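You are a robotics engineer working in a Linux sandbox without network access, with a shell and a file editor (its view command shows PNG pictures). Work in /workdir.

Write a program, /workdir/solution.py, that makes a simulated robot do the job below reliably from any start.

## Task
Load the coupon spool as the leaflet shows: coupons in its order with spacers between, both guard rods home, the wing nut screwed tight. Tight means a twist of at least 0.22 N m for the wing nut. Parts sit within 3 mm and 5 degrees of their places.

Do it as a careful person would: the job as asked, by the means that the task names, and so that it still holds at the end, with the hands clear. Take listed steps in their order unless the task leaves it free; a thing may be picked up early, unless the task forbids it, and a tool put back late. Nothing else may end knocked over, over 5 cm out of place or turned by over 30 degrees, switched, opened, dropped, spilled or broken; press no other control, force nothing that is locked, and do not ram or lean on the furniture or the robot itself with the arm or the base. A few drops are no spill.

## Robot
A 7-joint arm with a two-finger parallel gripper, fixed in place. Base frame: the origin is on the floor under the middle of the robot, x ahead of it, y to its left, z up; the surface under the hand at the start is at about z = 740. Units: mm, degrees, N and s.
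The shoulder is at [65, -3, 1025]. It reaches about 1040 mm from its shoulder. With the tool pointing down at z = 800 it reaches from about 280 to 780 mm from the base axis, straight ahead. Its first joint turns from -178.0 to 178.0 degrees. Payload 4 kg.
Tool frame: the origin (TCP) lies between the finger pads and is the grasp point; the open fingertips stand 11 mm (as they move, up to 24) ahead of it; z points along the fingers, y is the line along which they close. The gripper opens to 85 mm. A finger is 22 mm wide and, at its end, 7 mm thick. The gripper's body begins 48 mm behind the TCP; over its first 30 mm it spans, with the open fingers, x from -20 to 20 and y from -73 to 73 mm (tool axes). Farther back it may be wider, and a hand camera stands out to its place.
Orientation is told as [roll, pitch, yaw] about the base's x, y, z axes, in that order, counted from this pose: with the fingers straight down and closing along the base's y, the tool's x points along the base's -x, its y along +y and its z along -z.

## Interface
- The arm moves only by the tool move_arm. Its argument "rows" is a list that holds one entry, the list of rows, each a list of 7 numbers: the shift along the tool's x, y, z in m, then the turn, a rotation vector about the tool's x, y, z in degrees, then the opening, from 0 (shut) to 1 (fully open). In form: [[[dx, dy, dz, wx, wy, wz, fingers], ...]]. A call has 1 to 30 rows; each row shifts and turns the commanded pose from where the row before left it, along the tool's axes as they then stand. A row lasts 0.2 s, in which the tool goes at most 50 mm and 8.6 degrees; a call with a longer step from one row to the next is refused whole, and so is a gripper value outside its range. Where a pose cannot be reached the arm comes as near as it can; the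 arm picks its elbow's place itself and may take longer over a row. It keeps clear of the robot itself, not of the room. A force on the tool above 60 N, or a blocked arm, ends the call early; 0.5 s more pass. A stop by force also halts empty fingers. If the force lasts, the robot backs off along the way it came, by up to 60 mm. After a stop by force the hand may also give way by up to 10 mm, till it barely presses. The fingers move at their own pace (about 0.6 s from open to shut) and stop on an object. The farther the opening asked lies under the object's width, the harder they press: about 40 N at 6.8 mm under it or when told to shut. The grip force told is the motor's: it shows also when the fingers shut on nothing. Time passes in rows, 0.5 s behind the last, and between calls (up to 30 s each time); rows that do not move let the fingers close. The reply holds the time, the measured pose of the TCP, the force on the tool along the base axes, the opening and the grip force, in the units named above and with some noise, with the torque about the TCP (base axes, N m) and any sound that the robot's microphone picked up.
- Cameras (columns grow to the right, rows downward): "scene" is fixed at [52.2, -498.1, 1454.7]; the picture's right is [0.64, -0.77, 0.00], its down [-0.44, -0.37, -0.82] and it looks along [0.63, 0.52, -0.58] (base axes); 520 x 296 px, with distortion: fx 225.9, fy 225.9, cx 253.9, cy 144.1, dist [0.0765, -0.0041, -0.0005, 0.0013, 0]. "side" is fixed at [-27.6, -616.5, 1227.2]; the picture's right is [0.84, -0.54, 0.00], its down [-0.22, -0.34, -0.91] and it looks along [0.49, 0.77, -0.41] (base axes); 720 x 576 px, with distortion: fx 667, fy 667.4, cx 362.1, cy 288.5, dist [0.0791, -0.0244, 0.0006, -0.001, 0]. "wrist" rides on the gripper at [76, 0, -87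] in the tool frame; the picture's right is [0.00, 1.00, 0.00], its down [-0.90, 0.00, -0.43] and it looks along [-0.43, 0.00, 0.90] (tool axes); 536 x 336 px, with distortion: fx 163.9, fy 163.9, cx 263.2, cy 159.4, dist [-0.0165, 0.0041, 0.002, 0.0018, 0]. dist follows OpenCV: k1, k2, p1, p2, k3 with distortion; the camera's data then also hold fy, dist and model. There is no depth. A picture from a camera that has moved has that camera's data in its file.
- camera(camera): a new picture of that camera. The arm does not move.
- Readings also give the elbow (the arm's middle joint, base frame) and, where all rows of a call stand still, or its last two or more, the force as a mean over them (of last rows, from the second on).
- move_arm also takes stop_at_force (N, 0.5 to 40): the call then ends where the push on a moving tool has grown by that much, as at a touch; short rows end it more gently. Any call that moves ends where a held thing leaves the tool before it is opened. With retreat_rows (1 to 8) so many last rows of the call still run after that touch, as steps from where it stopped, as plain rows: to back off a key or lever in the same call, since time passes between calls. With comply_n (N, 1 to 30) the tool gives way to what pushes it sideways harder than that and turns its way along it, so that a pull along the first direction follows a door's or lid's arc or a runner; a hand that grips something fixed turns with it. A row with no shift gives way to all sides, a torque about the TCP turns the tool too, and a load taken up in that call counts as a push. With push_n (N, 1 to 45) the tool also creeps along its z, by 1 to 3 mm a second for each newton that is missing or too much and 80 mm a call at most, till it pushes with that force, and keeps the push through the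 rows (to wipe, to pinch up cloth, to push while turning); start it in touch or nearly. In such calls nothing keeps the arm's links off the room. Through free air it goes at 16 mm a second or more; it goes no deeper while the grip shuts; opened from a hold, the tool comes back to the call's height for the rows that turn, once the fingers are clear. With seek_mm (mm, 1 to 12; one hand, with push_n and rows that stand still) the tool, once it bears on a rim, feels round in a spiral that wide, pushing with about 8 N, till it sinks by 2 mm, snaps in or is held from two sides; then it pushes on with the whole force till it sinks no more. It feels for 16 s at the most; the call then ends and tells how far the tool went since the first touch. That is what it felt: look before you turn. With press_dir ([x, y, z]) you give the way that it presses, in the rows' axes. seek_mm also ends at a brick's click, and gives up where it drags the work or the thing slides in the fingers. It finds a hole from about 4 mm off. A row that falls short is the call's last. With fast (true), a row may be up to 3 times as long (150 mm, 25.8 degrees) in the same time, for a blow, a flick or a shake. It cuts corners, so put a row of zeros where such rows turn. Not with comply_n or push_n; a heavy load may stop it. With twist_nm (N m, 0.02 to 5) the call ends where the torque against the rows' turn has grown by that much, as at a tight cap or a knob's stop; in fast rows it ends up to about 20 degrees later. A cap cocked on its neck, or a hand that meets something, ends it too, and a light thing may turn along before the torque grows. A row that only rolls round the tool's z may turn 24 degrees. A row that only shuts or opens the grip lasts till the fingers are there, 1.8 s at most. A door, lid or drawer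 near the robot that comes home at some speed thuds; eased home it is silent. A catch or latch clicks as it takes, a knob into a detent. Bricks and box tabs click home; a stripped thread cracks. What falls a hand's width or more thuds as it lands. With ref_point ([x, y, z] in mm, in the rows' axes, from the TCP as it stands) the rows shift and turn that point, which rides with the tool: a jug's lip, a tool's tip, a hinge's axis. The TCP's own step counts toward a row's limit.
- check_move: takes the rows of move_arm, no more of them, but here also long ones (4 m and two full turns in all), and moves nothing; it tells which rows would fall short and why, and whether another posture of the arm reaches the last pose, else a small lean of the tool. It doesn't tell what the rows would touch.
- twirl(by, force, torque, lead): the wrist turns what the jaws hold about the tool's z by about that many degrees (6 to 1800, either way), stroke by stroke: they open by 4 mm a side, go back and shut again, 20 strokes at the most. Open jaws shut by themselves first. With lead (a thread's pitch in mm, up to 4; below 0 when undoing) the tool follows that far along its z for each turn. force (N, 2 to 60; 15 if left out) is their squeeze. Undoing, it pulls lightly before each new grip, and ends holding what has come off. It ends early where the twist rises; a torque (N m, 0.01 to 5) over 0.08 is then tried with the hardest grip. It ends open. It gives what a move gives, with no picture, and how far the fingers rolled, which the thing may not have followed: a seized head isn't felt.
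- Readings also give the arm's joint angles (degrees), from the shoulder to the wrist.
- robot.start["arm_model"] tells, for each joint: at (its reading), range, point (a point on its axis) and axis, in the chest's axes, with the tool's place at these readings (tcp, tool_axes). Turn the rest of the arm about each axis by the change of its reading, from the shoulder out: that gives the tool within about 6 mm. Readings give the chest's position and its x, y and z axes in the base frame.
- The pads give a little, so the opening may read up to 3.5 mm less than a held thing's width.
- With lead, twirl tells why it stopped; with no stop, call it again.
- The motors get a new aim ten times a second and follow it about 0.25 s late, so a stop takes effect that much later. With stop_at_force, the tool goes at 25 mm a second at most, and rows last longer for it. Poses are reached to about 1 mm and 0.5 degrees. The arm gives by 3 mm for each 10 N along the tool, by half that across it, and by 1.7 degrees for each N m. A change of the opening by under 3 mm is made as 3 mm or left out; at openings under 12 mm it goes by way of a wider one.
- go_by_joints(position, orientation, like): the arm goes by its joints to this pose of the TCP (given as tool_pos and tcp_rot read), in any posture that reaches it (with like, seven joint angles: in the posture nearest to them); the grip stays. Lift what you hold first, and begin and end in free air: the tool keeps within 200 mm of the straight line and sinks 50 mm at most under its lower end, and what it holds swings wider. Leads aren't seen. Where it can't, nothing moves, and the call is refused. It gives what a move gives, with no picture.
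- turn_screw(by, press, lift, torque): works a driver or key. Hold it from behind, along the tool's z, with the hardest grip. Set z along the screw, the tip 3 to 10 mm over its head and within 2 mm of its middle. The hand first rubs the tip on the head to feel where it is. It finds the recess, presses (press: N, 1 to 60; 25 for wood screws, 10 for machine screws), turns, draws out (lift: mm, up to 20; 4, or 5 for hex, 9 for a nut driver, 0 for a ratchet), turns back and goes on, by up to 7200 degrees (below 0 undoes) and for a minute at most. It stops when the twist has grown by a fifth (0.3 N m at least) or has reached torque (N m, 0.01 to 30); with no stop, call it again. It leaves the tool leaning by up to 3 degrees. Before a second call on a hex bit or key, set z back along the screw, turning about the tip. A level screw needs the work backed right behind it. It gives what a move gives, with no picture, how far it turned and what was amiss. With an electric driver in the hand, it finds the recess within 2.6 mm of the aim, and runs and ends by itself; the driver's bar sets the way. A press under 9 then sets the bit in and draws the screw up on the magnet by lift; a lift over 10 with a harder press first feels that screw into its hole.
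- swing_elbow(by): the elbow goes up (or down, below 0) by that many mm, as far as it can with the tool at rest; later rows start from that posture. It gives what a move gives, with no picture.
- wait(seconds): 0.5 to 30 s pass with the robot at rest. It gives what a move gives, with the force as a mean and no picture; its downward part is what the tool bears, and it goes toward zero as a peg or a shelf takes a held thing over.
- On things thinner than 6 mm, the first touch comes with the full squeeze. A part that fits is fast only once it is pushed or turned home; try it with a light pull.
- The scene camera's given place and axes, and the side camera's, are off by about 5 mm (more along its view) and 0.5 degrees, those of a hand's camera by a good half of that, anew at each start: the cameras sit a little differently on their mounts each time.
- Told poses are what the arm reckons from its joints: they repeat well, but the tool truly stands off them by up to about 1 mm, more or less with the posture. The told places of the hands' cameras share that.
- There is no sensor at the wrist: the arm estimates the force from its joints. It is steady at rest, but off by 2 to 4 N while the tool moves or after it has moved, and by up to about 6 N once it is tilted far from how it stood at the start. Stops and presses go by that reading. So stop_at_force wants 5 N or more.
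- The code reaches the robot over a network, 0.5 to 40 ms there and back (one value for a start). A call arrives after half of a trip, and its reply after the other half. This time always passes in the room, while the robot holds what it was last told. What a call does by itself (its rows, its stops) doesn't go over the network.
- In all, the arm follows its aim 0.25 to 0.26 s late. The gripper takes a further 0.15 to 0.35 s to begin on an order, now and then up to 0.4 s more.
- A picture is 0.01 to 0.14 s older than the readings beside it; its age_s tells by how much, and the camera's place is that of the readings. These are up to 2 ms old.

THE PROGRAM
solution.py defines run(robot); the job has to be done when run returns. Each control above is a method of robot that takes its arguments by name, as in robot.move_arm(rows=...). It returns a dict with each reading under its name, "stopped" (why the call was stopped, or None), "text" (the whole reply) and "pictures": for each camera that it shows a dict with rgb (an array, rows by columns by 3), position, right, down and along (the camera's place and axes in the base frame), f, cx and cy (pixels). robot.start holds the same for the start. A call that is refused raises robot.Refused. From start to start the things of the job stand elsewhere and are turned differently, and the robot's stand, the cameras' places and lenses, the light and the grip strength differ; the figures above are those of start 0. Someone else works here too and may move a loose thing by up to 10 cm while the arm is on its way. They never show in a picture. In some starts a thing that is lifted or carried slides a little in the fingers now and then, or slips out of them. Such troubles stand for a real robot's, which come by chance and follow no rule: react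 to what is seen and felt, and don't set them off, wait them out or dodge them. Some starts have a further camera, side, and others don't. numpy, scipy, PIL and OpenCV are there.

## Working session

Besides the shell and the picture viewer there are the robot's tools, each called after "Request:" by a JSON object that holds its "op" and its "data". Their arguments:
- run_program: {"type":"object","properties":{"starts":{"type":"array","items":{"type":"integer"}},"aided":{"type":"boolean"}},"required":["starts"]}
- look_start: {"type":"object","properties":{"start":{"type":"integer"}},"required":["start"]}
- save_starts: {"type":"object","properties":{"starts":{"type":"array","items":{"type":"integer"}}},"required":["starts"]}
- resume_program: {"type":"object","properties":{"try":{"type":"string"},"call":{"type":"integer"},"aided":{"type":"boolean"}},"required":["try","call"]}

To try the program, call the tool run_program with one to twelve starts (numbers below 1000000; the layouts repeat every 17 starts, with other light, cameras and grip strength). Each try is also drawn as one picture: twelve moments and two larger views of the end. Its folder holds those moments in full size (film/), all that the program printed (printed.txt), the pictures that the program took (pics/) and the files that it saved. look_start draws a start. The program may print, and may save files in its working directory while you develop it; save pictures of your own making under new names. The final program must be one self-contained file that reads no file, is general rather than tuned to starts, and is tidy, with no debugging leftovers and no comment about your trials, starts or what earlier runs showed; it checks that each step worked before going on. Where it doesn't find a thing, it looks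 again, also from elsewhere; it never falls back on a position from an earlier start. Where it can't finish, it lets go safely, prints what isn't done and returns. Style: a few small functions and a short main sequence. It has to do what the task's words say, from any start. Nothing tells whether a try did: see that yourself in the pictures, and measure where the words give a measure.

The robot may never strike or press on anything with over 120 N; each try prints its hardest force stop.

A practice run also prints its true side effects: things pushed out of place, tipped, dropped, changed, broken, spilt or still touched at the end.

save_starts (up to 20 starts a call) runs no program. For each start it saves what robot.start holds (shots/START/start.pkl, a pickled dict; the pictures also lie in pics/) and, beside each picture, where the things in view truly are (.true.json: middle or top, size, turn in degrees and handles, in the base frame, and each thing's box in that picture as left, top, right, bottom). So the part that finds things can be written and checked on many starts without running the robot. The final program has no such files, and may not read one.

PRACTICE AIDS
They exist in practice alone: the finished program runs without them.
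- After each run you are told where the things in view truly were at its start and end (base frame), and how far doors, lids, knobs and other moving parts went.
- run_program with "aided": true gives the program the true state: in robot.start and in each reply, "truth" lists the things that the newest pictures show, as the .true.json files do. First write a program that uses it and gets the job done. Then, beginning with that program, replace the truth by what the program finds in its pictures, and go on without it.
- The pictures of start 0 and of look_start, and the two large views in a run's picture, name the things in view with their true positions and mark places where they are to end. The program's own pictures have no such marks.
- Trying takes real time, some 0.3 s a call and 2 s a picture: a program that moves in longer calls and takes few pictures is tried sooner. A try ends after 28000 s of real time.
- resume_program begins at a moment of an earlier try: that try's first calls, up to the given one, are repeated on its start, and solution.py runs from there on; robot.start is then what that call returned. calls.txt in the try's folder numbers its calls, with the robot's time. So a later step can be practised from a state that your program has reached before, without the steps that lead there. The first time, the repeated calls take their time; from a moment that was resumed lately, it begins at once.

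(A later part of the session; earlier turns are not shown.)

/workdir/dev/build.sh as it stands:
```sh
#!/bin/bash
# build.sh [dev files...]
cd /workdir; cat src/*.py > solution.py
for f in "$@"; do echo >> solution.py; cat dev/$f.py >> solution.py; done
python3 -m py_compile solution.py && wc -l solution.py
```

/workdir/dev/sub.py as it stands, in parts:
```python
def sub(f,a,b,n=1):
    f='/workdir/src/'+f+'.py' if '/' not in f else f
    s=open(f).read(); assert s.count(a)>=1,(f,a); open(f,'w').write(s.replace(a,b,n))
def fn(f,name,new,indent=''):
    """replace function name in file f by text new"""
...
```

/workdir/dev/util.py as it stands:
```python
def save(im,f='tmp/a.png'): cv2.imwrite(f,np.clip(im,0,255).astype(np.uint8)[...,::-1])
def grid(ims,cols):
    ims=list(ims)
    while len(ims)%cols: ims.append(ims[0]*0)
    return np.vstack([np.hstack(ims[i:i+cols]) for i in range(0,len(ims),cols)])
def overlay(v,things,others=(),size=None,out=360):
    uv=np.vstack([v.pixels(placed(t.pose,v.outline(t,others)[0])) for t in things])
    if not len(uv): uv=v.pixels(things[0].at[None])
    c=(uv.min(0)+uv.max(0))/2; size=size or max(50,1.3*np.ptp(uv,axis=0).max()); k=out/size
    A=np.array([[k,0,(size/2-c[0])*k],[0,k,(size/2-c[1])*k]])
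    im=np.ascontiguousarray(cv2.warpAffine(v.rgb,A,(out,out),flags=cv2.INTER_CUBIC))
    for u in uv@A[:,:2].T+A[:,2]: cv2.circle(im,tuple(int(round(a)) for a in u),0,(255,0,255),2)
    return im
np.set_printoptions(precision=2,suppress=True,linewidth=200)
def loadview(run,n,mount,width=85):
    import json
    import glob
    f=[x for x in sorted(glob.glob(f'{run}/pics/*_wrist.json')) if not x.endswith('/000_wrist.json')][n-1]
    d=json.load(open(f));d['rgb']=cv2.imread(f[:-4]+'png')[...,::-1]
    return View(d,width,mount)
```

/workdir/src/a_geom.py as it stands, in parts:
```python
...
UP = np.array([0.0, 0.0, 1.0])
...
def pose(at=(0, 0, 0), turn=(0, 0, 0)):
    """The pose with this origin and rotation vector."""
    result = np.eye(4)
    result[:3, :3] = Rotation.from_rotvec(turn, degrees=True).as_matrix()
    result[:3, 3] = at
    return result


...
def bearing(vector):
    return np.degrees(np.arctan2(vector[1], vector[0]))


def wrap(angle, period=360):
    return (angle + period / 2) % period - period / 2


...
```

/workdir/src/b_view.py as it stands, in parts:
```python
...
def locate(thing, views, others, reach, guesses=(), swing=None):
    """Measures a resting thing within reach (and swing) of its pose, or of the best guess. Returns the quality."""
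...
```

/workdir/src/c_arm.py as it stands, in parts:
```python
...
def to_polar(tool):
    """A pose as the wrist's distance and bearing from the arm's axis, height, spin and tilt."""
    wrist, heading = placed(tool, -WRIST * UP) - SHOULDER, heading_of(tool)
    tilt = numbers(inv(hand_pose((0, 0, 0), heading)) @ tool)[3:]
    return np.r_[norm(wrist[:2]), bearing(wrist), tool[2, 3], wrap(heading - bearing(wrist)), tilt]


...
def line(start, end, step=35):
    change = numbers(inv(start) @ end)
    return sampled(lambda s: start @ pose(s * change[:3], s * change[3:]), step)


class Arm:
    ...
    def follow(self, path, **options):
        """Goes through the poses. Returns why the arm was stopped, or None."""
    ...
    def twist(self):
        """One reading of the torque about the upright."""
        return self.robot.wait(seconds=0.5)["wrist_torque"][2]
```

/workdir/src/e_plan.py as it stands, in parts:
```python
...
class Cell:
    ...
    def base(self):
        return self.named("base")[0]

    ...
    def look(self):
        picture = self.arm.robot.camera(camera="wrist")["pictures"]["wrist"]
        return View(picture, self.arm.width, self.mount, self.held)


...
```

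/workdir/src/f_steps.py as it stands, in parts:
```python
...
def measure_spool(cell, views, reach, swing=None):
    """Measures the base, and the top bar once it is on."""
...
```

```bash
cd /workdir && cat src/f_steps.py
```

```text
# ---------------------------------------------------------------- looking round

def view_from(cell, tool):
    travel(cell, in_reach(tool))
    cell.arm.unwind()
    return cell.look()


def above(point, height, spin=0):
    return hand_pose((point[0], point[1], BENCH + height), bearing(point - SHOULDER) + spin)


def calibrate(cell, views):
    """Finds how the wrist camera really sits, from the survey and close views of the base."""
    marks = cell.loose = find_things(views, colour_map(views), ["base", "board", "leaflet", "bar"])
    if not cell.named("base"):
        raise Trouble("the spool base was not found")
    close = [view_from(cell, above(cell.base.at, height, spin)) for spin, height in ((-110, 210), (0, 185), (110, 210))]
    fit(cell.named("base", "board", "bar"), views + close, marks, spans=(6, 4, 3, 2, 1.5, 1.5, 1.5), calibrate=True)


def survey(cell, attempt):
    """Looks over the whole bench, each time from somewhat elsewhere, and finds what is still loose."""
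    shift, first = -(7 * attempt % 16), cell.clutter is None
    cell.arm.opening = cell.arm.opening if cell.held else 85
    views = [view_from(cell, from_polar(out, azimuth + shift, BENCH + 320, 0, 0, 20, 0))
             for out, azimuths in ((200, (95, 55, 15, -25)), (440, (-20, 5, 30, 55, 80))) for azimuth in azimuths]
    if first:
        calibrate(cell, views)
    masks, before = colour_map(views), cell.base.pose
    masks = {colour: mask if first else mask & ~cell.clutter for colour, mask in masks.items()}
    found = find_things(views, masks, FIXTURES + STEPS[len(cell.fitted) + bool(cell.held):])
    if "base" not in [t.name for t in found]:
        raise Trouble("the spool base was not found")
    cell.loose, cell.free = found, MAP_CELLS[::24, ::24][~grown(~(masks["bench"] | masks["any"]), 70)[::24, ::24]]
    if cell.base.pose[:3, 0] @ before[:3, 0] < 0:
        cell.base.pose = cell.base.pose @ pose(turn=180 * UP)
    follow_base(cell)
    if first:
        complete = len(found) == len(FIXTURES + STEPS)
        cell.clutter = grown(masks["any"] & ~footprints(found, 30), 8) & complete


def follow_base(cell):
    for thing, place in cell.fitted.items():
        thing.pose = cell.base.pose @ place


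def measure(cell, thing, views, reach, swing=None):
    if locate(thing, views, cell.things, reach, swing=swing) < 0.5:
        raise Trouble(f"the {thing.name} is not where it was")


def measure_part(cell, part, views, reach):
    """Measures a loose part in the last view. One that fell may rest otherwise than it seemed, or aslant."""
    others, close = [t for t in cell.things if t is not part], views[-1:]
    support = locate(part, close, others, reach)
    if support < 0.7:
        trial = Thing(part.name, part.pose)
        better = locate(trial, close, others, reach + 3, resting_poses(part, others))
        if better > support + 0.08:
            part.pose, support = trial.pose, better
    if support < 0.5:
        fit([part], views, others, np.array([8, 8, 8, 15, 15, 8]), (8, 6, 4, 3, 2, 1.5, 1.5))
        if quality(part, close, others) < 0.7:
            raise Trouble(f"the {part.name} is not where it was")


def check_surroundings(cell, view):
    """Makes sure that the tall things near the hand still stand where they stood."""
    for tall in cell.named("base", "holder"):
        if norm((tall.at - view.tool[:3, 3])[:2]) < 280 and view.outline(tall, cell.things)[2].sum() > 60:
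            if locate(Thing(tall.name, tall.pose), [view], [t for t in cell.things if t is not tall], 5) < 0.4:
                raise Trouble(f"the {tall.name} is not where it was")


def measure_spool(cell, views, reach, swing=None):
    """Measures the base, and the top bar once it is on."""
    measure(cell, cell.base, views, reach, swing)
    follow_base(cell)
    for bar in [t for t in cell.fitted if t.name == "bar"]:
        measure(cell, bar, views, 4)
        cell.fitted[bar] = inv(cell.base.pose) @ bar.pose


def measure_load(cell, view):
    """Measures where the held part is in the hand; it may have slid down or swung."""
    load, start = view.load[0], view.load[0].pose
    for ranges in ({"x": around(1, 0.5), "ry": around(2, 0.5)}, {"z": around(8, 0.5) - 4, "ry": around(20, 1)}):
        load.pose = start
        search(load, [view], [], heading_of(view.tool), y=around(1, 0.5), **ranges)
        fit([load], [view], [], np.array([0.8, 0.8, 1.5, 2, 2, 2]), (2, 1.5, 1.5, 1.5))
        if quality(load, [view], []) > 0.6:
            cell.held.pose = inv(view.tool) @ load.pose
            return True
    return False


# ---------------------------------------------------------------- handling parts

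def approach(cell, thing):
    """Brings the open hand to just over the thing, measuring it on the way down. Returns the grip."""
    def as_planned():
        return norm(numbers(inv(planned) @ thing.pose)[3:]) < 12

    for _ in range(3):
        grip, planned = plan_grip(cell, thing), thing.pose
        cell.arm.opening = min(85, grip.width + 40)
        views = [view_from(cell, overhead(cell, grip_pose(cell, thing, grip)))]
        measure_part(cell, thing, views, 7)
        check_surroundings(cell, views[0])
        if as_planned():
            cell.arm.opening = grip.width + 16
            cell.arm.slide(raised(grip_pose(cell, thing, grip), 32))
            measure_part(cell, thing, views + [cell.look()], 3)
        if as_planned():
            return grip
    raise Trouble(f"it is unclear how the {thing.name} lies")


def pick(cell, thing):
    arm, grip = cell.arm, approach(cell, thing)
    tool = grip_pose(cell, thing, grip)
    arm.slide(raised(tool, 28))
    if arm.feel(tool) > 2.5:
        raise Trouble(f"the fingers met something beside the {thing.name}")
    arm.set_opening(grip.width - 8)
    if abs(arm.width - grip.width) > 3.6:
        arm.set_opening(grip.width + 16)
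        raise Trouble(f"the {thing.name} was not gripped squarely")
    cell.loose.remove(thing)
    cell.held, cell.grip, cell.origin = Thing(thing.name, inv(arm.tool) @ thing.pose), grip, thing.pose
    arm.slide(raised(arm.aim, LIFT), 12)


def let_go(cell):
    cell.arm.set_opening(cell.grip.width + 12)
    cell.held = None
    cell.arm.slide(raised(cell.arm.aim, 30), 15)


def set_down(cell, tool):
    """Lowers the held part to this pose of the tool, or till it touches, and lets go."""
    travel(cell, raised(tool, LIFT))
    cell.arm.feel(tool)
    let_go(cell)


def put_back(cell):
    set_down(cell, cell.origin @ inv(cell.held.pose))


def rearrange(cell):
    """Stands the held part up, or lays it so that it is easier to take. Returns it as it then rests."""
    tool, part = plan_set_down(cell), cell.held
    set_down(cell, tool)
    part.pose = tool @ part.pose
    if abs(part.pose[2, 2]) > 0.7:
        spot = placed(part.pose, part.kind.lying[1] * UP)
        part.pose = pose((*spot[:2], BENCH), bearing(tool[:3, 1]) * UP)
    cell.loose.append(part)
    return part


def fetch(cell, name):
    """Picks up the nearest part of this name so that it can go on."""
    parts = [t for t in cell.loose if t.name == name]
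    if not parts:
        raise Trouble(f"the {name} was not found")
    part = min(parts, key=lambda t: norm(t.at - SHOULDER) + 1000 * (not t.upright))
    for _ in range(4):
        pick(cell, part)
        if part.upright or name == "rod" and plan_place(cell, cell.held, cell.grip.width)[0] < np.inf:
            return
        part = rearrange(cell)
    raise Trouble(f"the {name} cannot be brought upright")


def beside(cell, tool):
    """A pose near this one at which the camera sees the held part against the bare bench."""
    tip = cell.held.pose @ pose(-SHAFT * UP * (cell.held.name == "rod"))

    def backdrop(pose_):
        eye, point = (pose_ @ CAMERA_ON_TOOL)[:3, 3], (pose_ @ tip)[:3, 3]
        spot = point + (point - eye) * (point[2] - BENCH) / max(eye[2] - point[2], 20)
        sight = np.linspace(point, spot, 8)[3:]
        return min(s.gap(placed(inv(t.pose), sight)) for t in cell.things for s in t.kind.solids)

    shifts = [pose(turn=way * UP)[:3, 0] * far for far in (50, 75) for way in ANY_WAY[::2]]
    return max((in_reach(pose(shift) @ tool) for shift in shifts), key=lambda p: min(backdrop(p), 25))


def line_up(cell, offset):
    """Brings the held part to just above its post or hole, measuring both. Returns its turn, or None."""
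    arm, (_, turn) = cell.arm, plan_place(cell, cell.held, cell.grip.width)
    if turn is None:
        return None
    first = view_from(cell, beside(cell, overhead(cell, place_pose(cell, cell.held, turn, -22))))
    measure_spool(cell, [first], 8)
    if not measure_load(cell, first):
        return None
    cell.held.pose = pose((*offset, 0)) @ cell.held.pose
    arm.move(line(arm.aim, place_pose(cell, cell.held, turn, -22)))
    arm.slide(place_pose(cell, cell.held, turn, -8), 10)
    measure_spool(cell, [first, cell.look()], 2)
    arm.slide(place_pose(cell, cell.held, turn, -5))
    return turn


def lower(cell, turn):
    """Lowers the held part as far as the hand can follow it. Backs out if it sticks."""
    arm, start, depth = cell.arm, cell.arm.aim, 10
    near, entry = [cell.base] + list(cell.fitted)[-3:], seat(cell, cell.held.name)[1]
    while depth + 2 <= entry and min(clearance(place_pose(cell, cell.held, turn, depth + 1), opening, near)
                                     for opening in (cell.grip.width, cell.grip.width + 12)) > 2:
        depth += 1
    if arm.feel(place_pose(cell, cell.held, turn, depth), 8) < 4:
        return True
    arm.slide(start, 12)
    return False


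def confirm(cell, name):
    """Looks whether the part sits in its place, and if so counts it as fitted."""
    cell.arm.opening = 85
    for spin in (0, 90):
        view = view_from(cell, above((cell.base.pose @ seat(cell, name)[0])[:3, 3], CLEAR + 15, spin))
        measure_spool(cell, [view], 5)
        covered = list(cell.fitted)[-1:] if name in (*LEAFLET_ORDER, "bar") else []
        least = max([0.45] + [locate(Thing(t.name, t.pose), [view], cell.things[:-1], 1.5) for t in covered])
        part = Thing(name, cell.base.pose @ seat(cell, name)[0])
        guesses = [part.pose @ pose(turn=turn * UP) for turn in range(0, 180, 10)] if name == "nut" else []
        if locate(part, [view], cell.things, 4 if name == "bar" else 1.5, guesses) > least:
            cell.fitted[part] = inv(cell.base.pose) @ part.pose
            return True
    return False


def fit_part(cell, name, again):
    """One step of the leaflet: fetches the part and puts it on, feeling round a little if it sticks."""
    if not cell.held:
        if again and confirm(cell, name):
            return
        fetch(cell, name)
    for offset in ((0, 0), (1.3, 0), (-1.3, 0), (0, 1.3), (0, -1.3)):
        turn = line_up(cell, offset)
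        if turn is None:
            break
        if lower(cell, turn):
            let_go(cell)
            if not confirm(cell, name):
                raise Trouble(f"the {name} is not seen in its place")
            return
    put_back(cell)
    raise Trouble(f"the {name} would not go on")


# ---------------------------------------------------------------- the wing nut

def measure_nut(cell, nut):
    """Measures spool and nut. Returns the pose for gripping its hub, wound up for a stroke."""
    view = cell.look()
    measure_spool(cell, [view], 4, 20)
    nut.pose[:2, 3] = cell.base.at[:2]
    search(nut, [view], cell.things, z=around(1.5, 0.5), rz=around(90, 3))
    fit([nut], [view], cell.things, np.array([0.2, 0.2, 1, 0.01, 0.01, 5]), (2, 1.5, 1.5))
    if quality(nut, [view], cell.things) < 0.4:
        raise Trouble("the nut is not seen on the post")
    cell.fitted[nut] = inv(cell.base.pose) @ nut.pose
    nut.pose[:2, 3] = cell.base.at[:2]
    tools = [grip_pose(cell, nut, Grip(*nut.kind.holds[0][:3], way, 0)) for way in ACROSS]
    return min(tools, key=lambda tool: abs(to_polar(tool)[3] - 50))


def straddle(cell, tool):
    """Lowers the open fingers to this pose on the spool."""
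    cell.arm.opening = 54
    travel(cell, raised(tool, 30))
    if cell.arm.feel(tool) > 2.5:
        raise Trouble("the fingers met something on the spool")


def advance_bar(cell, bar):
    """Nudges the top bar ahead by what the nut will drag it back."""
    ahead = cell.base.pose @ pose(cell.fitted[bar][2, 3] * UP, BAR_LEAD * UP)
    tools = [grip_pose(cell, Thing("bar", ahead @ pose((x, 0, 0))), Grip(*bar.kind.holds[0][:3], way, 0))
             for x in (-55, 55) for way in ACROSS]
    straddle(cell, min(tools, key=lambda tool: strain(cell, tool, LIFT)))
    cell.arm.set_opening(bar.kind.size[1] + 1.5)
    cell.arm.set_opening(54)


def stroke(cell, step):
    """Turns the gripped nut in steps as far as the wrist goes. True once it is tight."""
    arm, facing = cell.arm, bearing(cell.base.pose[:3, 0])
    while to_polar(arm.aim)[3] > -95:
        arm.follow(line(arm.aim, arm.aim @ pose(turn=min(step, to_polar(arm.aim)[3] + 100) * UP)))
        twists = [arm.reading["wrist_torque"][2]] + [arm.twist() for _ in range(3)]
        if np.mean(twists) > 0.2:
            measure_spool(cell, [cell.look()], 4, 20)
            if abs(wrap(bearing(cell.base.pose[:3, 0]) - facing)) > 15:
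                return True
    return False


def tighten(cell, name, again):
    """Screws the nut down by its hub, half a turn at a time, and with feeling once it nears the bar."""
    arm, nut, bar, near = cell.arm, cell.named(name)[0], cell.named("bar")[0], False
    travel(cell, above(cell.base.at, CLEAR + 15))
    straddle(cell, measure_nut(cell, nut))
    for _ in range(24):
        tool = measure_nut(cell, nut)
        near = near or nut.at[2] - bar.at[2] - bar.kind.thick < 2
        if near and bearing(cell.fitted[bar][:3, 0]) < BAR_LEAD - 2.2:
            advance_bar(cell, bar)
            straddle(cell, tool)
        arm.move(arm.arc(arm.aim, tool))
        arm.set_opening(10)
        tight = stroke(cell, 12 if near else 360)
        arm.set_opening(54)
        if tight:
            return
    raise Trouble("the nut does not come tight")


# ---------------------------------------------------------------- the job

def persist(cell, step, name):
    """Does a step; after any trouble it looks over the bench and tries again."""
    for attempt in range(6):
        try:
            if attempt or cell.clutter is None:
                survey(cell, attempt)
            return step(cell, name, attempt > 0)
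        except (Trouble, cell.arm.robot.Refused) as trouble:
            print(f"Trouble with the {name}: {trouble}")
            cell.failed.append(cell.arm.aim)
            if cell.held and cell.arm.width < cell.grip.width - 4:
                cell.held = None
            if not cell.held and cell.arm.width < 30:
                cell.arm.set_opening(30)
    raise Trouble(f"the {name} could not be done")


def withdraw(cell):
    """Puts back what the hand may still hold, and takes the hand clear."""
    try:
        if cell.held:
            put_back(cell)
        cell.arm.slide(overhead(cell, cell.arm.aim, 60))
    except (Trouble, cell.arm.robot.Refused) as trouble:
        print(f"The hand could not withdraw: {trouble}")


def run(robot):
    cell = Cell(robot)
    try:
        for name in STEPS:
            persist(cell, fit_part, name)
        persist(cell, tighten, "nut")
        print("The spool is loaded and its nut is tight.")
    except Trouble as trouble:
        print(f"Not done: {', '.join(STEPS[len(cell.fitted):] + ['tightening'])}; {trouble}.")
    withdraw(cell)
```

```bash
cd /workdir && cat dev/hook_log.py dev/main_resume.py dev/tw.py dev/stat.py dev/sub.py; ls runs | tail -20; ls runs/023_start43
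```

```text
import pickle,time,os,traceback
exec(open('/workdir/dev/util.py').read())
_TILES=[];_N=[0];_CALLS=[0];_LOG=open('log.txt','w');_QUIET=[0];_PICS=[];_TRUTH=[None];_CELL=[None]
def log(*a): print(f'[{_CALLS[0]}]',*a,file=_LOG,flush=True)
_print=print
def print(*a,**k):
    if 'file' not in k: log('PRINT',*a)
    _print(*a,**k)
def _err(thing):
    if not _TRUTH[0]: return ''
    c=[t for t in _TRUTH[0] if (t['name'].split()[0] if t['name'].endswith('coupon') else t['name'].split()[-1])==thing.name]
    if not c: return 'no truth'
    pts=np.vstack([s.points for s in thing.kind.solids]); mid=placed(thing.pose,(pts.min(0)+pts.max(0))/2)
    t=min(c,key=lambda t:norm(np.array(t['centre'])-mid))
    return f"err {mid-t['centre']} true tilt {t['tilt']} yaw {t['yaw']}"
_quality=quality
def quality(thing,views,others):
    q=_quality(thing,views,others)
    if not _QUIET[0]:
        im=overlay(views[-1],[thing],others,out=240); cv2.putText(im,f'{_CALLS[0]} {thing.name} {q:.2f}',(3,14),0,.45,(255,255,0),1); _TILES.append(im)
        log(f'  q {thing.name} {q:.2f} at',thing.at,'tilt %.1f yaw %.1f'%(np.degrees(np.arccos(thing.pose[2,2].clip(-1,1))),bearing(thing.pose[:3,0])),_err(thing),'HELD' if thing in views[-1].load else '')
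    return q
_find_things=find_things
def find_things(views,masks,names):
    _QUIET[0]+=1
    try: F=_find_things(views,masks,names)
    finally: _QUIET[0]-=1
    log('found',' '.join(f'{t.name}{t.at.round().astype(int).tolist()}{"" if t.upright else "L"}' for t in F),'MISSING' if len(F)<len(names) else '')
    return F
def _traced(name):
    f=globals()[name]
    def g(cell,*a):
        _CELL[0]=cell
        if name in('fit_part','tighten'): save_state(cell,f'{_CALLS[0]}')
        log('>',name,*[getattr(x,'name',x) for x in a if not isinstance(x,(list,np.ndarray,View))])
        r=f(cell,*a)
        if r is not None and not isinstance(r,np.ndarray): log('<',name,r)
        return r
    globals()[name]=g
for _n in 'survey pick rearrange advance_bar put_back line_up lower confirm fit_part tighten stroke plan_grip let_go'.split():
    if _n in globals(): _traced(_n)
class Counted:
    def __init__(s,r): s._r=r; s.start=r.start
    def __getattr__(s,k):
        f=getattr(s._r,k)
        if k=='Refused': return f
        def g(**a):
            r=f(**a); _CALLS[0]+=1
            if k=='camera':
                _TRUTH[0]=r.get('truth'); c=_CELL[0]
                p=r['pictures']['wrist']
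                _PICS.append(dict(call=_CALLS[0],pic={**p,'rgb':cv2.imencode('.png',p['rgb'])[1]},width=c and c.arm.width,truth=_TRUTH[0],held=c and c.held and (c.held.name,c.held.pose.copy()),things=c and [(t.name,t.pose.copy()) for t in c.things],mount=c and c.mount.copy()))
            elif k=='wait': log('    wait T',r['wrist_torque'],'F',r['wrist_force'])
            elif k!='check_move':
                if k=='swing_elbow' and 0: return r
                log('    mv',len(a['rows'][0]) if 'rows' in a else k,{x:y for x,y in a.items() if x!='rows'} or '',r['tool_pos'],r['tcp_rot'],'F',r['wrist_force'],'T',r['wrist_torque'][2],'w',r['width'],r['grip_force'],'j',np.round(r['joint angles']).astype(int).tolist(),'t',r['time'],('STOP '+r['stopped']) if r['stopped'] else '')
                if 'sound' in r['text'] or 'hear' in r['text']: log('  TEXT',[l for l in r['text'].split('\n') if 'sound' in l or 'hear' in l])
            return r
        return g
def save_state(cell,tag):
    a=cell.arm; T=lambda t:(t.name,t.pose)
    pickle.dump(dict(mount=cell.mount,aim=a.aim,opening=a.opening,calls=_CALLS[0],loose=[T(t) for t in cell.loose],fitted=[(t.name,p) for t,p in cell.fitted.items()],held=cell.held and T(cell.held),grip=cell.grip and tuple(cell.grip),origin=cell.origin,free=cell.free,clutter=None if cell.clutter is None else np.packbits(cell.clutter),reading={k:v for k,v in a.reading.items() if k not in('pictures','truth')}),open(f'state_{tag}.pkl','wb'))
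def load_state(robot,f):
    d=pickle.load(open(f,'rb')); robot.start={**d['reading'],**robot.start}; cell=Cell(robot); a=cell.arm
    cell.mount[:]=d['mount'];a.aim=d['aim'];a.opening=d['opening'];_CALLS[0]=d['calls']
    cell.loose=[Thing(n,p) for n,p in d['loose']];cell.fitted={Thing(n,p):p for n,p in d['fitted']};follow_base(cell)
    cell.held=d['held'] and Thing(*d['held']); cell.grip=d['grip'] and Grip(*d['grip']); cell.origin=d['origin']; cell.free=d.get('free',[])
    cell.clutter=None if d['clutter'] is None else np.unpackbits(d['clutter'])[:MAP_CELLS[...,0].size].reshape(MAP_CELLS.shape[:2])>0
    return cell
_run=run
def run(robot):
    try: _run(Counted(robot))
    except Exception: log(traceback.format_exc()); raise
    finally:
        for i in range(0,len(_TILES),40): cv2.imwrite(f'tiles{i//40}.jpg',np.clip(grid(_TILES[i:i+40],8),0,255).astype(np.uint8)[...,::-1])
        pickle.dump(_PICS,open('pics.pkl','wb'))
def run(robot):
    robot=Counted(robot)
    try:
        cell=load_state(robot,STATE)
        for name in STEPS[len(cell.fitted):]: persist(cell,fit_part,name)
        persist(cell,tighten,'nut'); withdraw(cell)
    except Exception: log(traceback.format_exc()); raise
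    finally:
        for i in range(0,len(_TILES),40): cv2.imwrite(f'tiles{i//40}.jpg',np.clip(grid(_TILES[i:i+40],8),0,255).astype(np.uint8)[...,::-1])
        pickle.dump(_PICS,open('pics.pkl','wb'))
import sys,re,numpy as np
on=False;w=[];out=[]
for l in open(sys.argv[1]+'/log.txt'):
    if '> tighten' in l: on=True
    if not on: continue
    m=re.search(r'wait T \[(.*?)\]',l)
    if m: w.append(float(m.group(1).split(',')[2])); continue
    if w: out.append(f'T{np.mean(w):.2f}({len(w)})'); w=[]
    m=re.search(r'mv \d+ .*?\[(.*?)\] \[(.*?)\] F.* w ([\d.]+) ',l)
    if m: out.append(f"y{float(m.group(2).split(',')[2]):.0f}w{float(m.group(3)):.0f}")
    m=re.search(r'q (\w+) ([\d.]+) at \[(.*?)\] tilt .* yaw (\S+) err \[(.*?)\] true tilt (\S+) yaw (\S+)',l)
    if m: out.append(f"<{m.group(1)} q{m.group(2)} {m.group(4)}/{m.group(7)}"+(f" z{float(m.group(3).split()[2]):.1f} e{float(m.group(5).split()[2]):.1f}" if m.group(1)=='nut' else '')+">")
    if '> stroke' in l or 'PRINT' in l: print(' '.join(out)); out=[l.split()[0]]
    if 'PRINT' in l: print(l.strip()); 
    if 'PRINT' in l and len(sys.argv)<3: break
print(' '.join(out))
# stat.py RUN... : per run, errors at line_up (base, load), confirm qualities, troubles
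import sys,re,numpy as np
for run in sys.argv[1:]:
    out=[];cur=None;ctx=''
    for l in open(run+'/log.txt'):
        m=re.search(r'> (\w+) ?(\S*)',l)
        if m:
            ctx=m.group(1)
            if ctx=='fit_part': cur=[m.group(2)[:3]]; out.append(cur); base=bar=load=None
            if ctx=='tighten': break
            if ctx=='lower':
                ref=bar if cur[0]=='rod' else base
                f=lambda e:'?' if e is None else f'{np.hypot(*e[:2]):.1f}'
                cur.append(f'b{f(ref)}l{f(load)}'+(f'd{f(load-ref)}' if load is not None and ref is not None else ''))
            if ctx in('survey','rearrange','put_back') and cur: cur.append(ctx[:3].upper())
        if '< lower False' in l: cur.append('BLOCKED')
        m=re.search(r'q (\w+) ([\d.]+) at .* err \[(.*?)\]',l)
        if m:
            e=np.array(m.group(3).split(),float); q=float(m.group(2))
            if ctx=='line_up':
                if 'HELD' in l: load=e; cur+=[f'h{q:.2f}']*(q<.7)
                elif m.group(1)=='base': base=e
                elif m.group(1)=='bar': bar=e
            if ctx=='confirm' and m.group(1)[:3]==cur[0] and q<.65: cur.append(f'c{q:.2f}')
    print(run[5:],' | '.join(' '.join(c) for c in out))
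def sub(f,a,b,n=1):
    f='/workdir/src/'+f+'.py' if '/' not in f else f
    s=open(f).read(); assert s.count(a)>=1,(f,a); open(f,'w').write(s.replace(a,b,n))
def fn(f,name,new,indent=''):
    """replace function name in file f by text new"""
    import re
    f='/workdir/src/'+f+'.py'; s=open(f).read()
    m=re.search(rf'^{indent}def {name}\(.*?(?=\n+(?:{indent}\S|\S|\Z)(?<!\n {{{len(indent)+1}}}))',s,re.S|re.M)
    lines=s[m.start():].split('\n'); k=1
    while k<len(lines) and (not lines[k].strip() or lines[k].startswith(indent+' ')): k+=1
    while not lines[k-1].strip(): k-=1
    open(f,'w').write(s[:m.start()]+new.strip('\n')+'\n'+'\n'.join(lines[k:]))
018_start28
018_start29
018_start30
018_start31
018_start32
018_start33
018_start34
019_start0
020_start0
021_start0
021_start1
021_start2
022_start0
022_start1
022_start3
022_start4
023_start42
023_start43
023_start48
023_start49
calls.txt
film
film.png
log.txt
pics
pics.pkl
printed.txt
solution.py
state_104.pkl
state_123.pkl
state_143.pkl
state_162.pkl
state_182.pkl
state_201.pkl
state_220.pkl
state_240.pkl
state_259.pkl
state_278.pkl
state_28.pkl
state_321.pkl
state_375.pkl
state_47.pkl
state_66.pkl
state_85.pkl
tiles0.jpg
tiles1.jpg
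tiles2.jpg
tiles3.jpg
tiles4.jpg
```

```bash
cd /workdir && cat > /tmp/e.py <<'EOF'
exec(open('/workdir/dev/sub.py').read())
fn('f_steps','stroke','''
def stroke(cell, step):
    """Turns the gripped nut in steps as far as the wrist goes. True once it is tight."""
    arm, facing = cell.arm, bearing(cell.base.pose[:3, 0])
    for _ in range(int((to_polar(arm.aim)[3] + 110) / step)):
        arm.follow(line(arm.aim, arm.aim @ pose(turn=step * UP)))
        twists = [arm.reading["wrist_torque"][2]] + [arm.twist() for _ in range(5 if step < 20 else 0)]
        if np.mean(twists) > 0.15:
            measure_spool(cell, [cell.look()], 4, 20)
            if abs(wrap(bearing(cell.base.pose[:3, 0]) - facing)) > 12:
                return True
    return False
''')
sub('f_steps','12 if near else 360','12 if near else 30')
sub('f_steps','''    if locate(thing, views, cell.things, reach, swing=swing) < 0.5:''','''    if locate(thing, views, cell.things, reach, swing=swing) < 0.42:''')
EOF
python3 /tmp/e.py; cat > dev/st.py <<'EOF'
STATE='/workdir/runs/023_start43/state_321.pkl'
EOF
dev/build.sh hook_log st main_resume; sed -n 315,325p runs/023_start43/calls.txt | cut -c1-200
```

```text
1290 solution.py
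315 466.7 s camera
316 467.8 s move_arm
317 469.4 s move_arm
318 470.5 s move_arm
319 471.8 s move_arm
320 474.7 s move_arm
321 474.7 s camera
322 476.6 s move_arm
323 476.6 s camera
324 478.3 s move_arm
325 480.3 s move_arm
```

Request:
{"op": "resume_program", "data": {"try": "023_start43", "call": 321, "aided": true}}

```text
start 43: the program ran to its end; ended at 1077 s after 489 calls; force stops 0; side effects: none; picture: runs/024_start43/film.png
truly, at the start (base frame, mm): spool base middle [539.0, 416.0, 817.0], turned -127.0 degrees; copper disc coupon middle [278.0, 452.0, 764.0], turned 127.0 degrees; spool spacer middle [447.0, 219.0, 747.0], turned 144.0 degrees; scaled disc coupon middle [326.0, 596.0, 764.0], turned 127.0 degrees; spool spacer middle [427.0, 165.0, 747.0], turned 148.0 degrees; brass disc coupon middle [192.0, 495.0, 764.0], turned 127.0 degrees; spool spacer middle [629.0, 67.0, 747.0], turned 147.0 degrees; coated disc coupon middle [345.0, 503.0, 764.0], turned 127.0 degrees; spool spacer middle [593.0, 212.0, 747.0], turned 80.0 degrees; aluminium disc coupon middle [259.0, 546.0, 764.0], turned 127.0 degrees; spool spacer middle [522.0, 83.0, 747.0], turned -3.0 degrees; top bar middle [350.0, 285.0, 745.0], turned 111.0 degrees; guard rod middle [699.0, 245.0, 818.0], turned 128.0 degrees; guard rod middle [735.0, 198.0, 818.0], turned 128.0 degrees; wing nut middle [658.0, 373.0, 749.0], turned 174.0 degrees; rod holder middle [715.0, 222.0, 760.0], turned -52.0 degrees
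truly, at the end (base frame, mm): spool base middle [538.0, 416.0, 817.0], turned -146.0 degrees; copper disc coupon middle [538.0, 416.0, 773.0], turned 77.0 degrees; spool spacer middle [538.0, 416.0, 801.0], turned 139.0 degrees; scaled disc coupon middle [539.0, 417.0, 792.0], turned 75.0 degrees; spool spacer middle [539.0, 416.0, 783.0], turned 147.0 degrees; brass disc coupon middle [539.0, 416.0, 811.0], turned 69.0 degrees; spool spacer middle [538.0, 416.0, 839.0], turned 157.0 degrees; coated disc coupon middle [538.0, 417.0, 830.0], turned 74.0 degrees; spool spacer middle [539.0, 416.0, 858.0], turned 43.0 degrees; aluminium disc coupon middle [539.0, 417.0, 849.0], turned 61.0 degrees; spool spacer middle [538.0, 416.0, 820.0], turned -14.0 degrees; top bar middle [539.0, 417.0, 870.0], turned 32.0 degrees; guard rod middle [488.0, 384.0, 819.0], turned 126.0 degrees; guard rod middle [589.0, 449.0, 819.0], turned 127.0 degrees; wing nut middle [538.0, 416.0, 887.0], turned -115.0 degrees; leaflet middle [819.0, 503.0, 873.0], turned -48.0 degrees
```

```bash
cd /workdir && python3 dev/tw.py runs/024_start43 | cut -c1-1800; tail -3 runs/024_start43/log.txt | cut -c1-300; cat runs/024_start43/printed.txt
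```

```text
y-139w85 <base q0.90 -127.3/-127.0> <bar q0.91 -127.4/52.0> <nut q0.69 37.0/37.0 z882.3 e-1.4> y-143w54 y-143w54 <base q0.92 -127.5/-127.0> <bar q0.93 -127.6/52.0> <nut q0.60 37.4/37.0 z883.1 e-0.6> y-143w54 y-143w18
[328] y-173w18 y157w18 y127w18 y127w55 <base q0.95 -127.4/-127.0> <bar q0.83 -127.5/53.0> <nut q0.75 -52.7/-53.0 z882.6 e-1.1> y-53w55 y-53w18
[335] y-83w18 y-113w18 y-143w18 y-173w18 y157w18 y127w18 y127w54 <base q0.95 -127.4/-127.0> <bar q0.84 -127.5/53.0> <nut q0.76 -52.9/127.0 z881.5 e-1.2> y-53w54 y-53w18
[345] y-83w18 y-113w18 y-143w18 y-173w18 y157w18 y127w18 y127w54 <base q0.96 -127.4/-127.0> <bar q0.83 -127.5/53.0> <nut q0.83 -52.9/-52.0 z881.0 e-0.7> y-53w54 y-53w18
[355] y-83w18 y-113w18 y-143w18 y-173w18 y157w18 y127w18 y127w55 <base q0.91 -127.4/-127.0> <bar q0.84 -127.5/53.0> <nut q0.75 -51.9/129.0 z880.2 e-1.5> y-52w55 y-52w18
[365] y-82w18 y-112w18 y-142w18 y-172w18 y158w18 y128w18 y128w54 <base q0.90 -127.4/-127.0> <bar q0.84 -127.5/52.0> <nut q0.78 -50.6/-51.0 z879.7 e-1.0> y-51w54 y-51w18
[375] y-80w18 y-111w18 y-141w18 y-171w18 y160w18 y129w18 y129w54 <base q0.93 -127.4/-127.0> <bar q0.85 -127.5/52.0> <nut q0.79 -49.9/130.0 z879.2 e-1.5> y-50w54 y-50w18
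[385] y-80w18 y-110w18 y-140w18 y-170w18 y160w18 y130w18 y130w54 <base q0.91 -127.5/-127.0> <bar q0.84 -127.5/52.0> <nut q0.78 -49.8/-50.0 z878.3 e-1.4> y-50w54 y-50w18
[395] y-80w18 y-110w18 y-140w18 y-170w18 y160w18 y130w18 y130w54 <base q0.92 -127.5/-127.0> <bar q0.82 -127.5/52.0> <nut q0.75 -49.9/131.0 z877.8 e-0.9> y-50w54 y-50w18
[405] y-80w18 y-110w18 y-140w18 y-170w18 y160w18 y130w18 y130w55 <base q0.92 -127.4/-127.0> <bar q0.84 -127.5/52.0> <nut q0.79 -48.9/-49.0 z877.5 e-1.2> y-49w55 y-49w18
[415] y-79w18 y-109w18 y-139w18 y-169w18 y161w18 y131w18 y131w55 <base q0.90 -127.4/-127.0> <bar q0.83 -127.5/52.0> <nut q0.75 -49.4/131.0 z876.4 e-1.3> y-124w55 y-124w55 y-124w34 y-124w55 y-49w55 y-49w55 y-49w55 y-49w18
[431] y-61w18 T0.07(5) y-73w18 T0.03(5) y-85w18 T0.07(5) y-97w18 T-0.03(5) y-109w18 T-0.00(5) y-121w18 T-0.01(5) y-134w18 T0.05(5) y-145w18 T0.02(5) y-157w18 T-0.02(5) y-170w18 T-0.01(5) y178w18 T0.06(5) y166w18 T-0.11(5) y155w18 T-0.01(5) y143w18 T-0.05(5) y130w18 T-0.02(5) y118w18 T0.03(5) y119w55 <base q0.89 -127.5/-127.0> <bar q0.88 -126.8/53.0> <nut q0.79 -61.3/-60.0 z875.5 e-1.2> y-124w55 y-124w55 y-124w34 y-124w55 y-61w55 y-61w55 y-61w55 y-61w18
[537] y-73w18 T0.00(5) y-85w18 T-0.14(5) y-97w18 T-0.05(5) y-109w18 T0.07(5) y-121w18 T-0.00(5) y-133w18 T0.09(5) y-145w18 T-0.04(5) y-157w18 T0.01(5) y-169w18 T0.03(5) y179w18 T-0.13(5) y167w18 T0.07(5) y155w18 T0.09(5) y143w18 T-0.04(5) y130w18 T-0.01(5) y119w18 T-0.02(5) y119w55 <base q0.91 -127.5/-127.0> <bar q0.86 -127.5/53.0> <nut q0.77 -59.6/120.0 z875.2 e-1.5> y-124w55 y-124w55 y-124w34 y-124w55 y-60w55 y-60w55 y-60w55 y-60w18
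[637] y-72w18 T-0.03(5) y-84w18 T0.02(5) y-96w18 T0.04(5) y-107w18 T-0.03(5) y-120w18 T0.03(5) y-132w18 T0.13(5) y-143w18 T0.06(5) y-156w18 T0.04(5) y-168w18 T-0.03(5) y-180w18 T0.02(5) y169w18 T0.11(5) y157w18 T0.18(5) <base q0.90 -127.4/-127.0> <bar q0.87 -128.0/52.0> y145w18 T0.19(5) <base q0.90 -127.4/-127.0> <bar q0.84 -128.3/52.0> y133w18 T0.07(5) y121w18 T0.19(5) <base q0.89 -127.5/-127.0> <bar q0.86 -128.9/51.0> y120w54 <base q0.91 -127.5/-127.0> <bar q0.86 -128.9/51.0> <nut q0.81 -29.5/-29.0 z874.7 e-1.0> y-124w54 y-124w54 y-124w34 y-124w54 y-30w54 y-30w54 y-30w54 y-30w18
[740] y-42w18 T0.05(5) y-53w18 T0.00(5) y-65w18 T0.13(5) <base q0.90 -127.5/-127.0> <bar q0.88 -127.5/52.0> y-77w18 T0.25(5) <base q0.88 -127.5/-128.0> <bar q0.82 -128.0/52.0> y-89w18 T0.12(5) <base q0.91 -127.6/-128.0> <bar q0.81 -128.4/52.0> y-100w18 T0.34(5) <base q0.90 -127.5/-128.0> <bar q0.80 -128.9/51.0> y-112w18 T0.22(5) <base q0.87 -127.6/-128.0> <bar q0.91 -129.5/51.0> y-124w18 T0.22(5) <base q0.84 -127.6/-128.0> <bar q0.87 -130.1/50.0> y-136w19 T0.85(5) <base q0.78 -133.6/-134.0> <bar q0.90 -136.2/44.0> y-148w19 T0.87(5) <base q0.80 -146.0/-146.0> <bar q0.88 -148.1/32.0> y-150w54 y-150w54
[808] < stroke True
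[809]     mv 1  [538.7, 415.8, 901.6] [0.0, 0.1, -149.5] F [-2.8, -0.3, 0.1] T -0.04 w 53.6 0.0 j [44, 51, 8, 53, -7, 76, -7] t 1075.8 
[810]     mv 4  [539.3, 415.3, 1005.6] [0.0, 0.1, -149.6] F [-1.8, -0.2, 1.4] T -0.03 w 53.6 0.0 j [43, 49, 8, 38, -6, 93, -8] t 1077.2 
```

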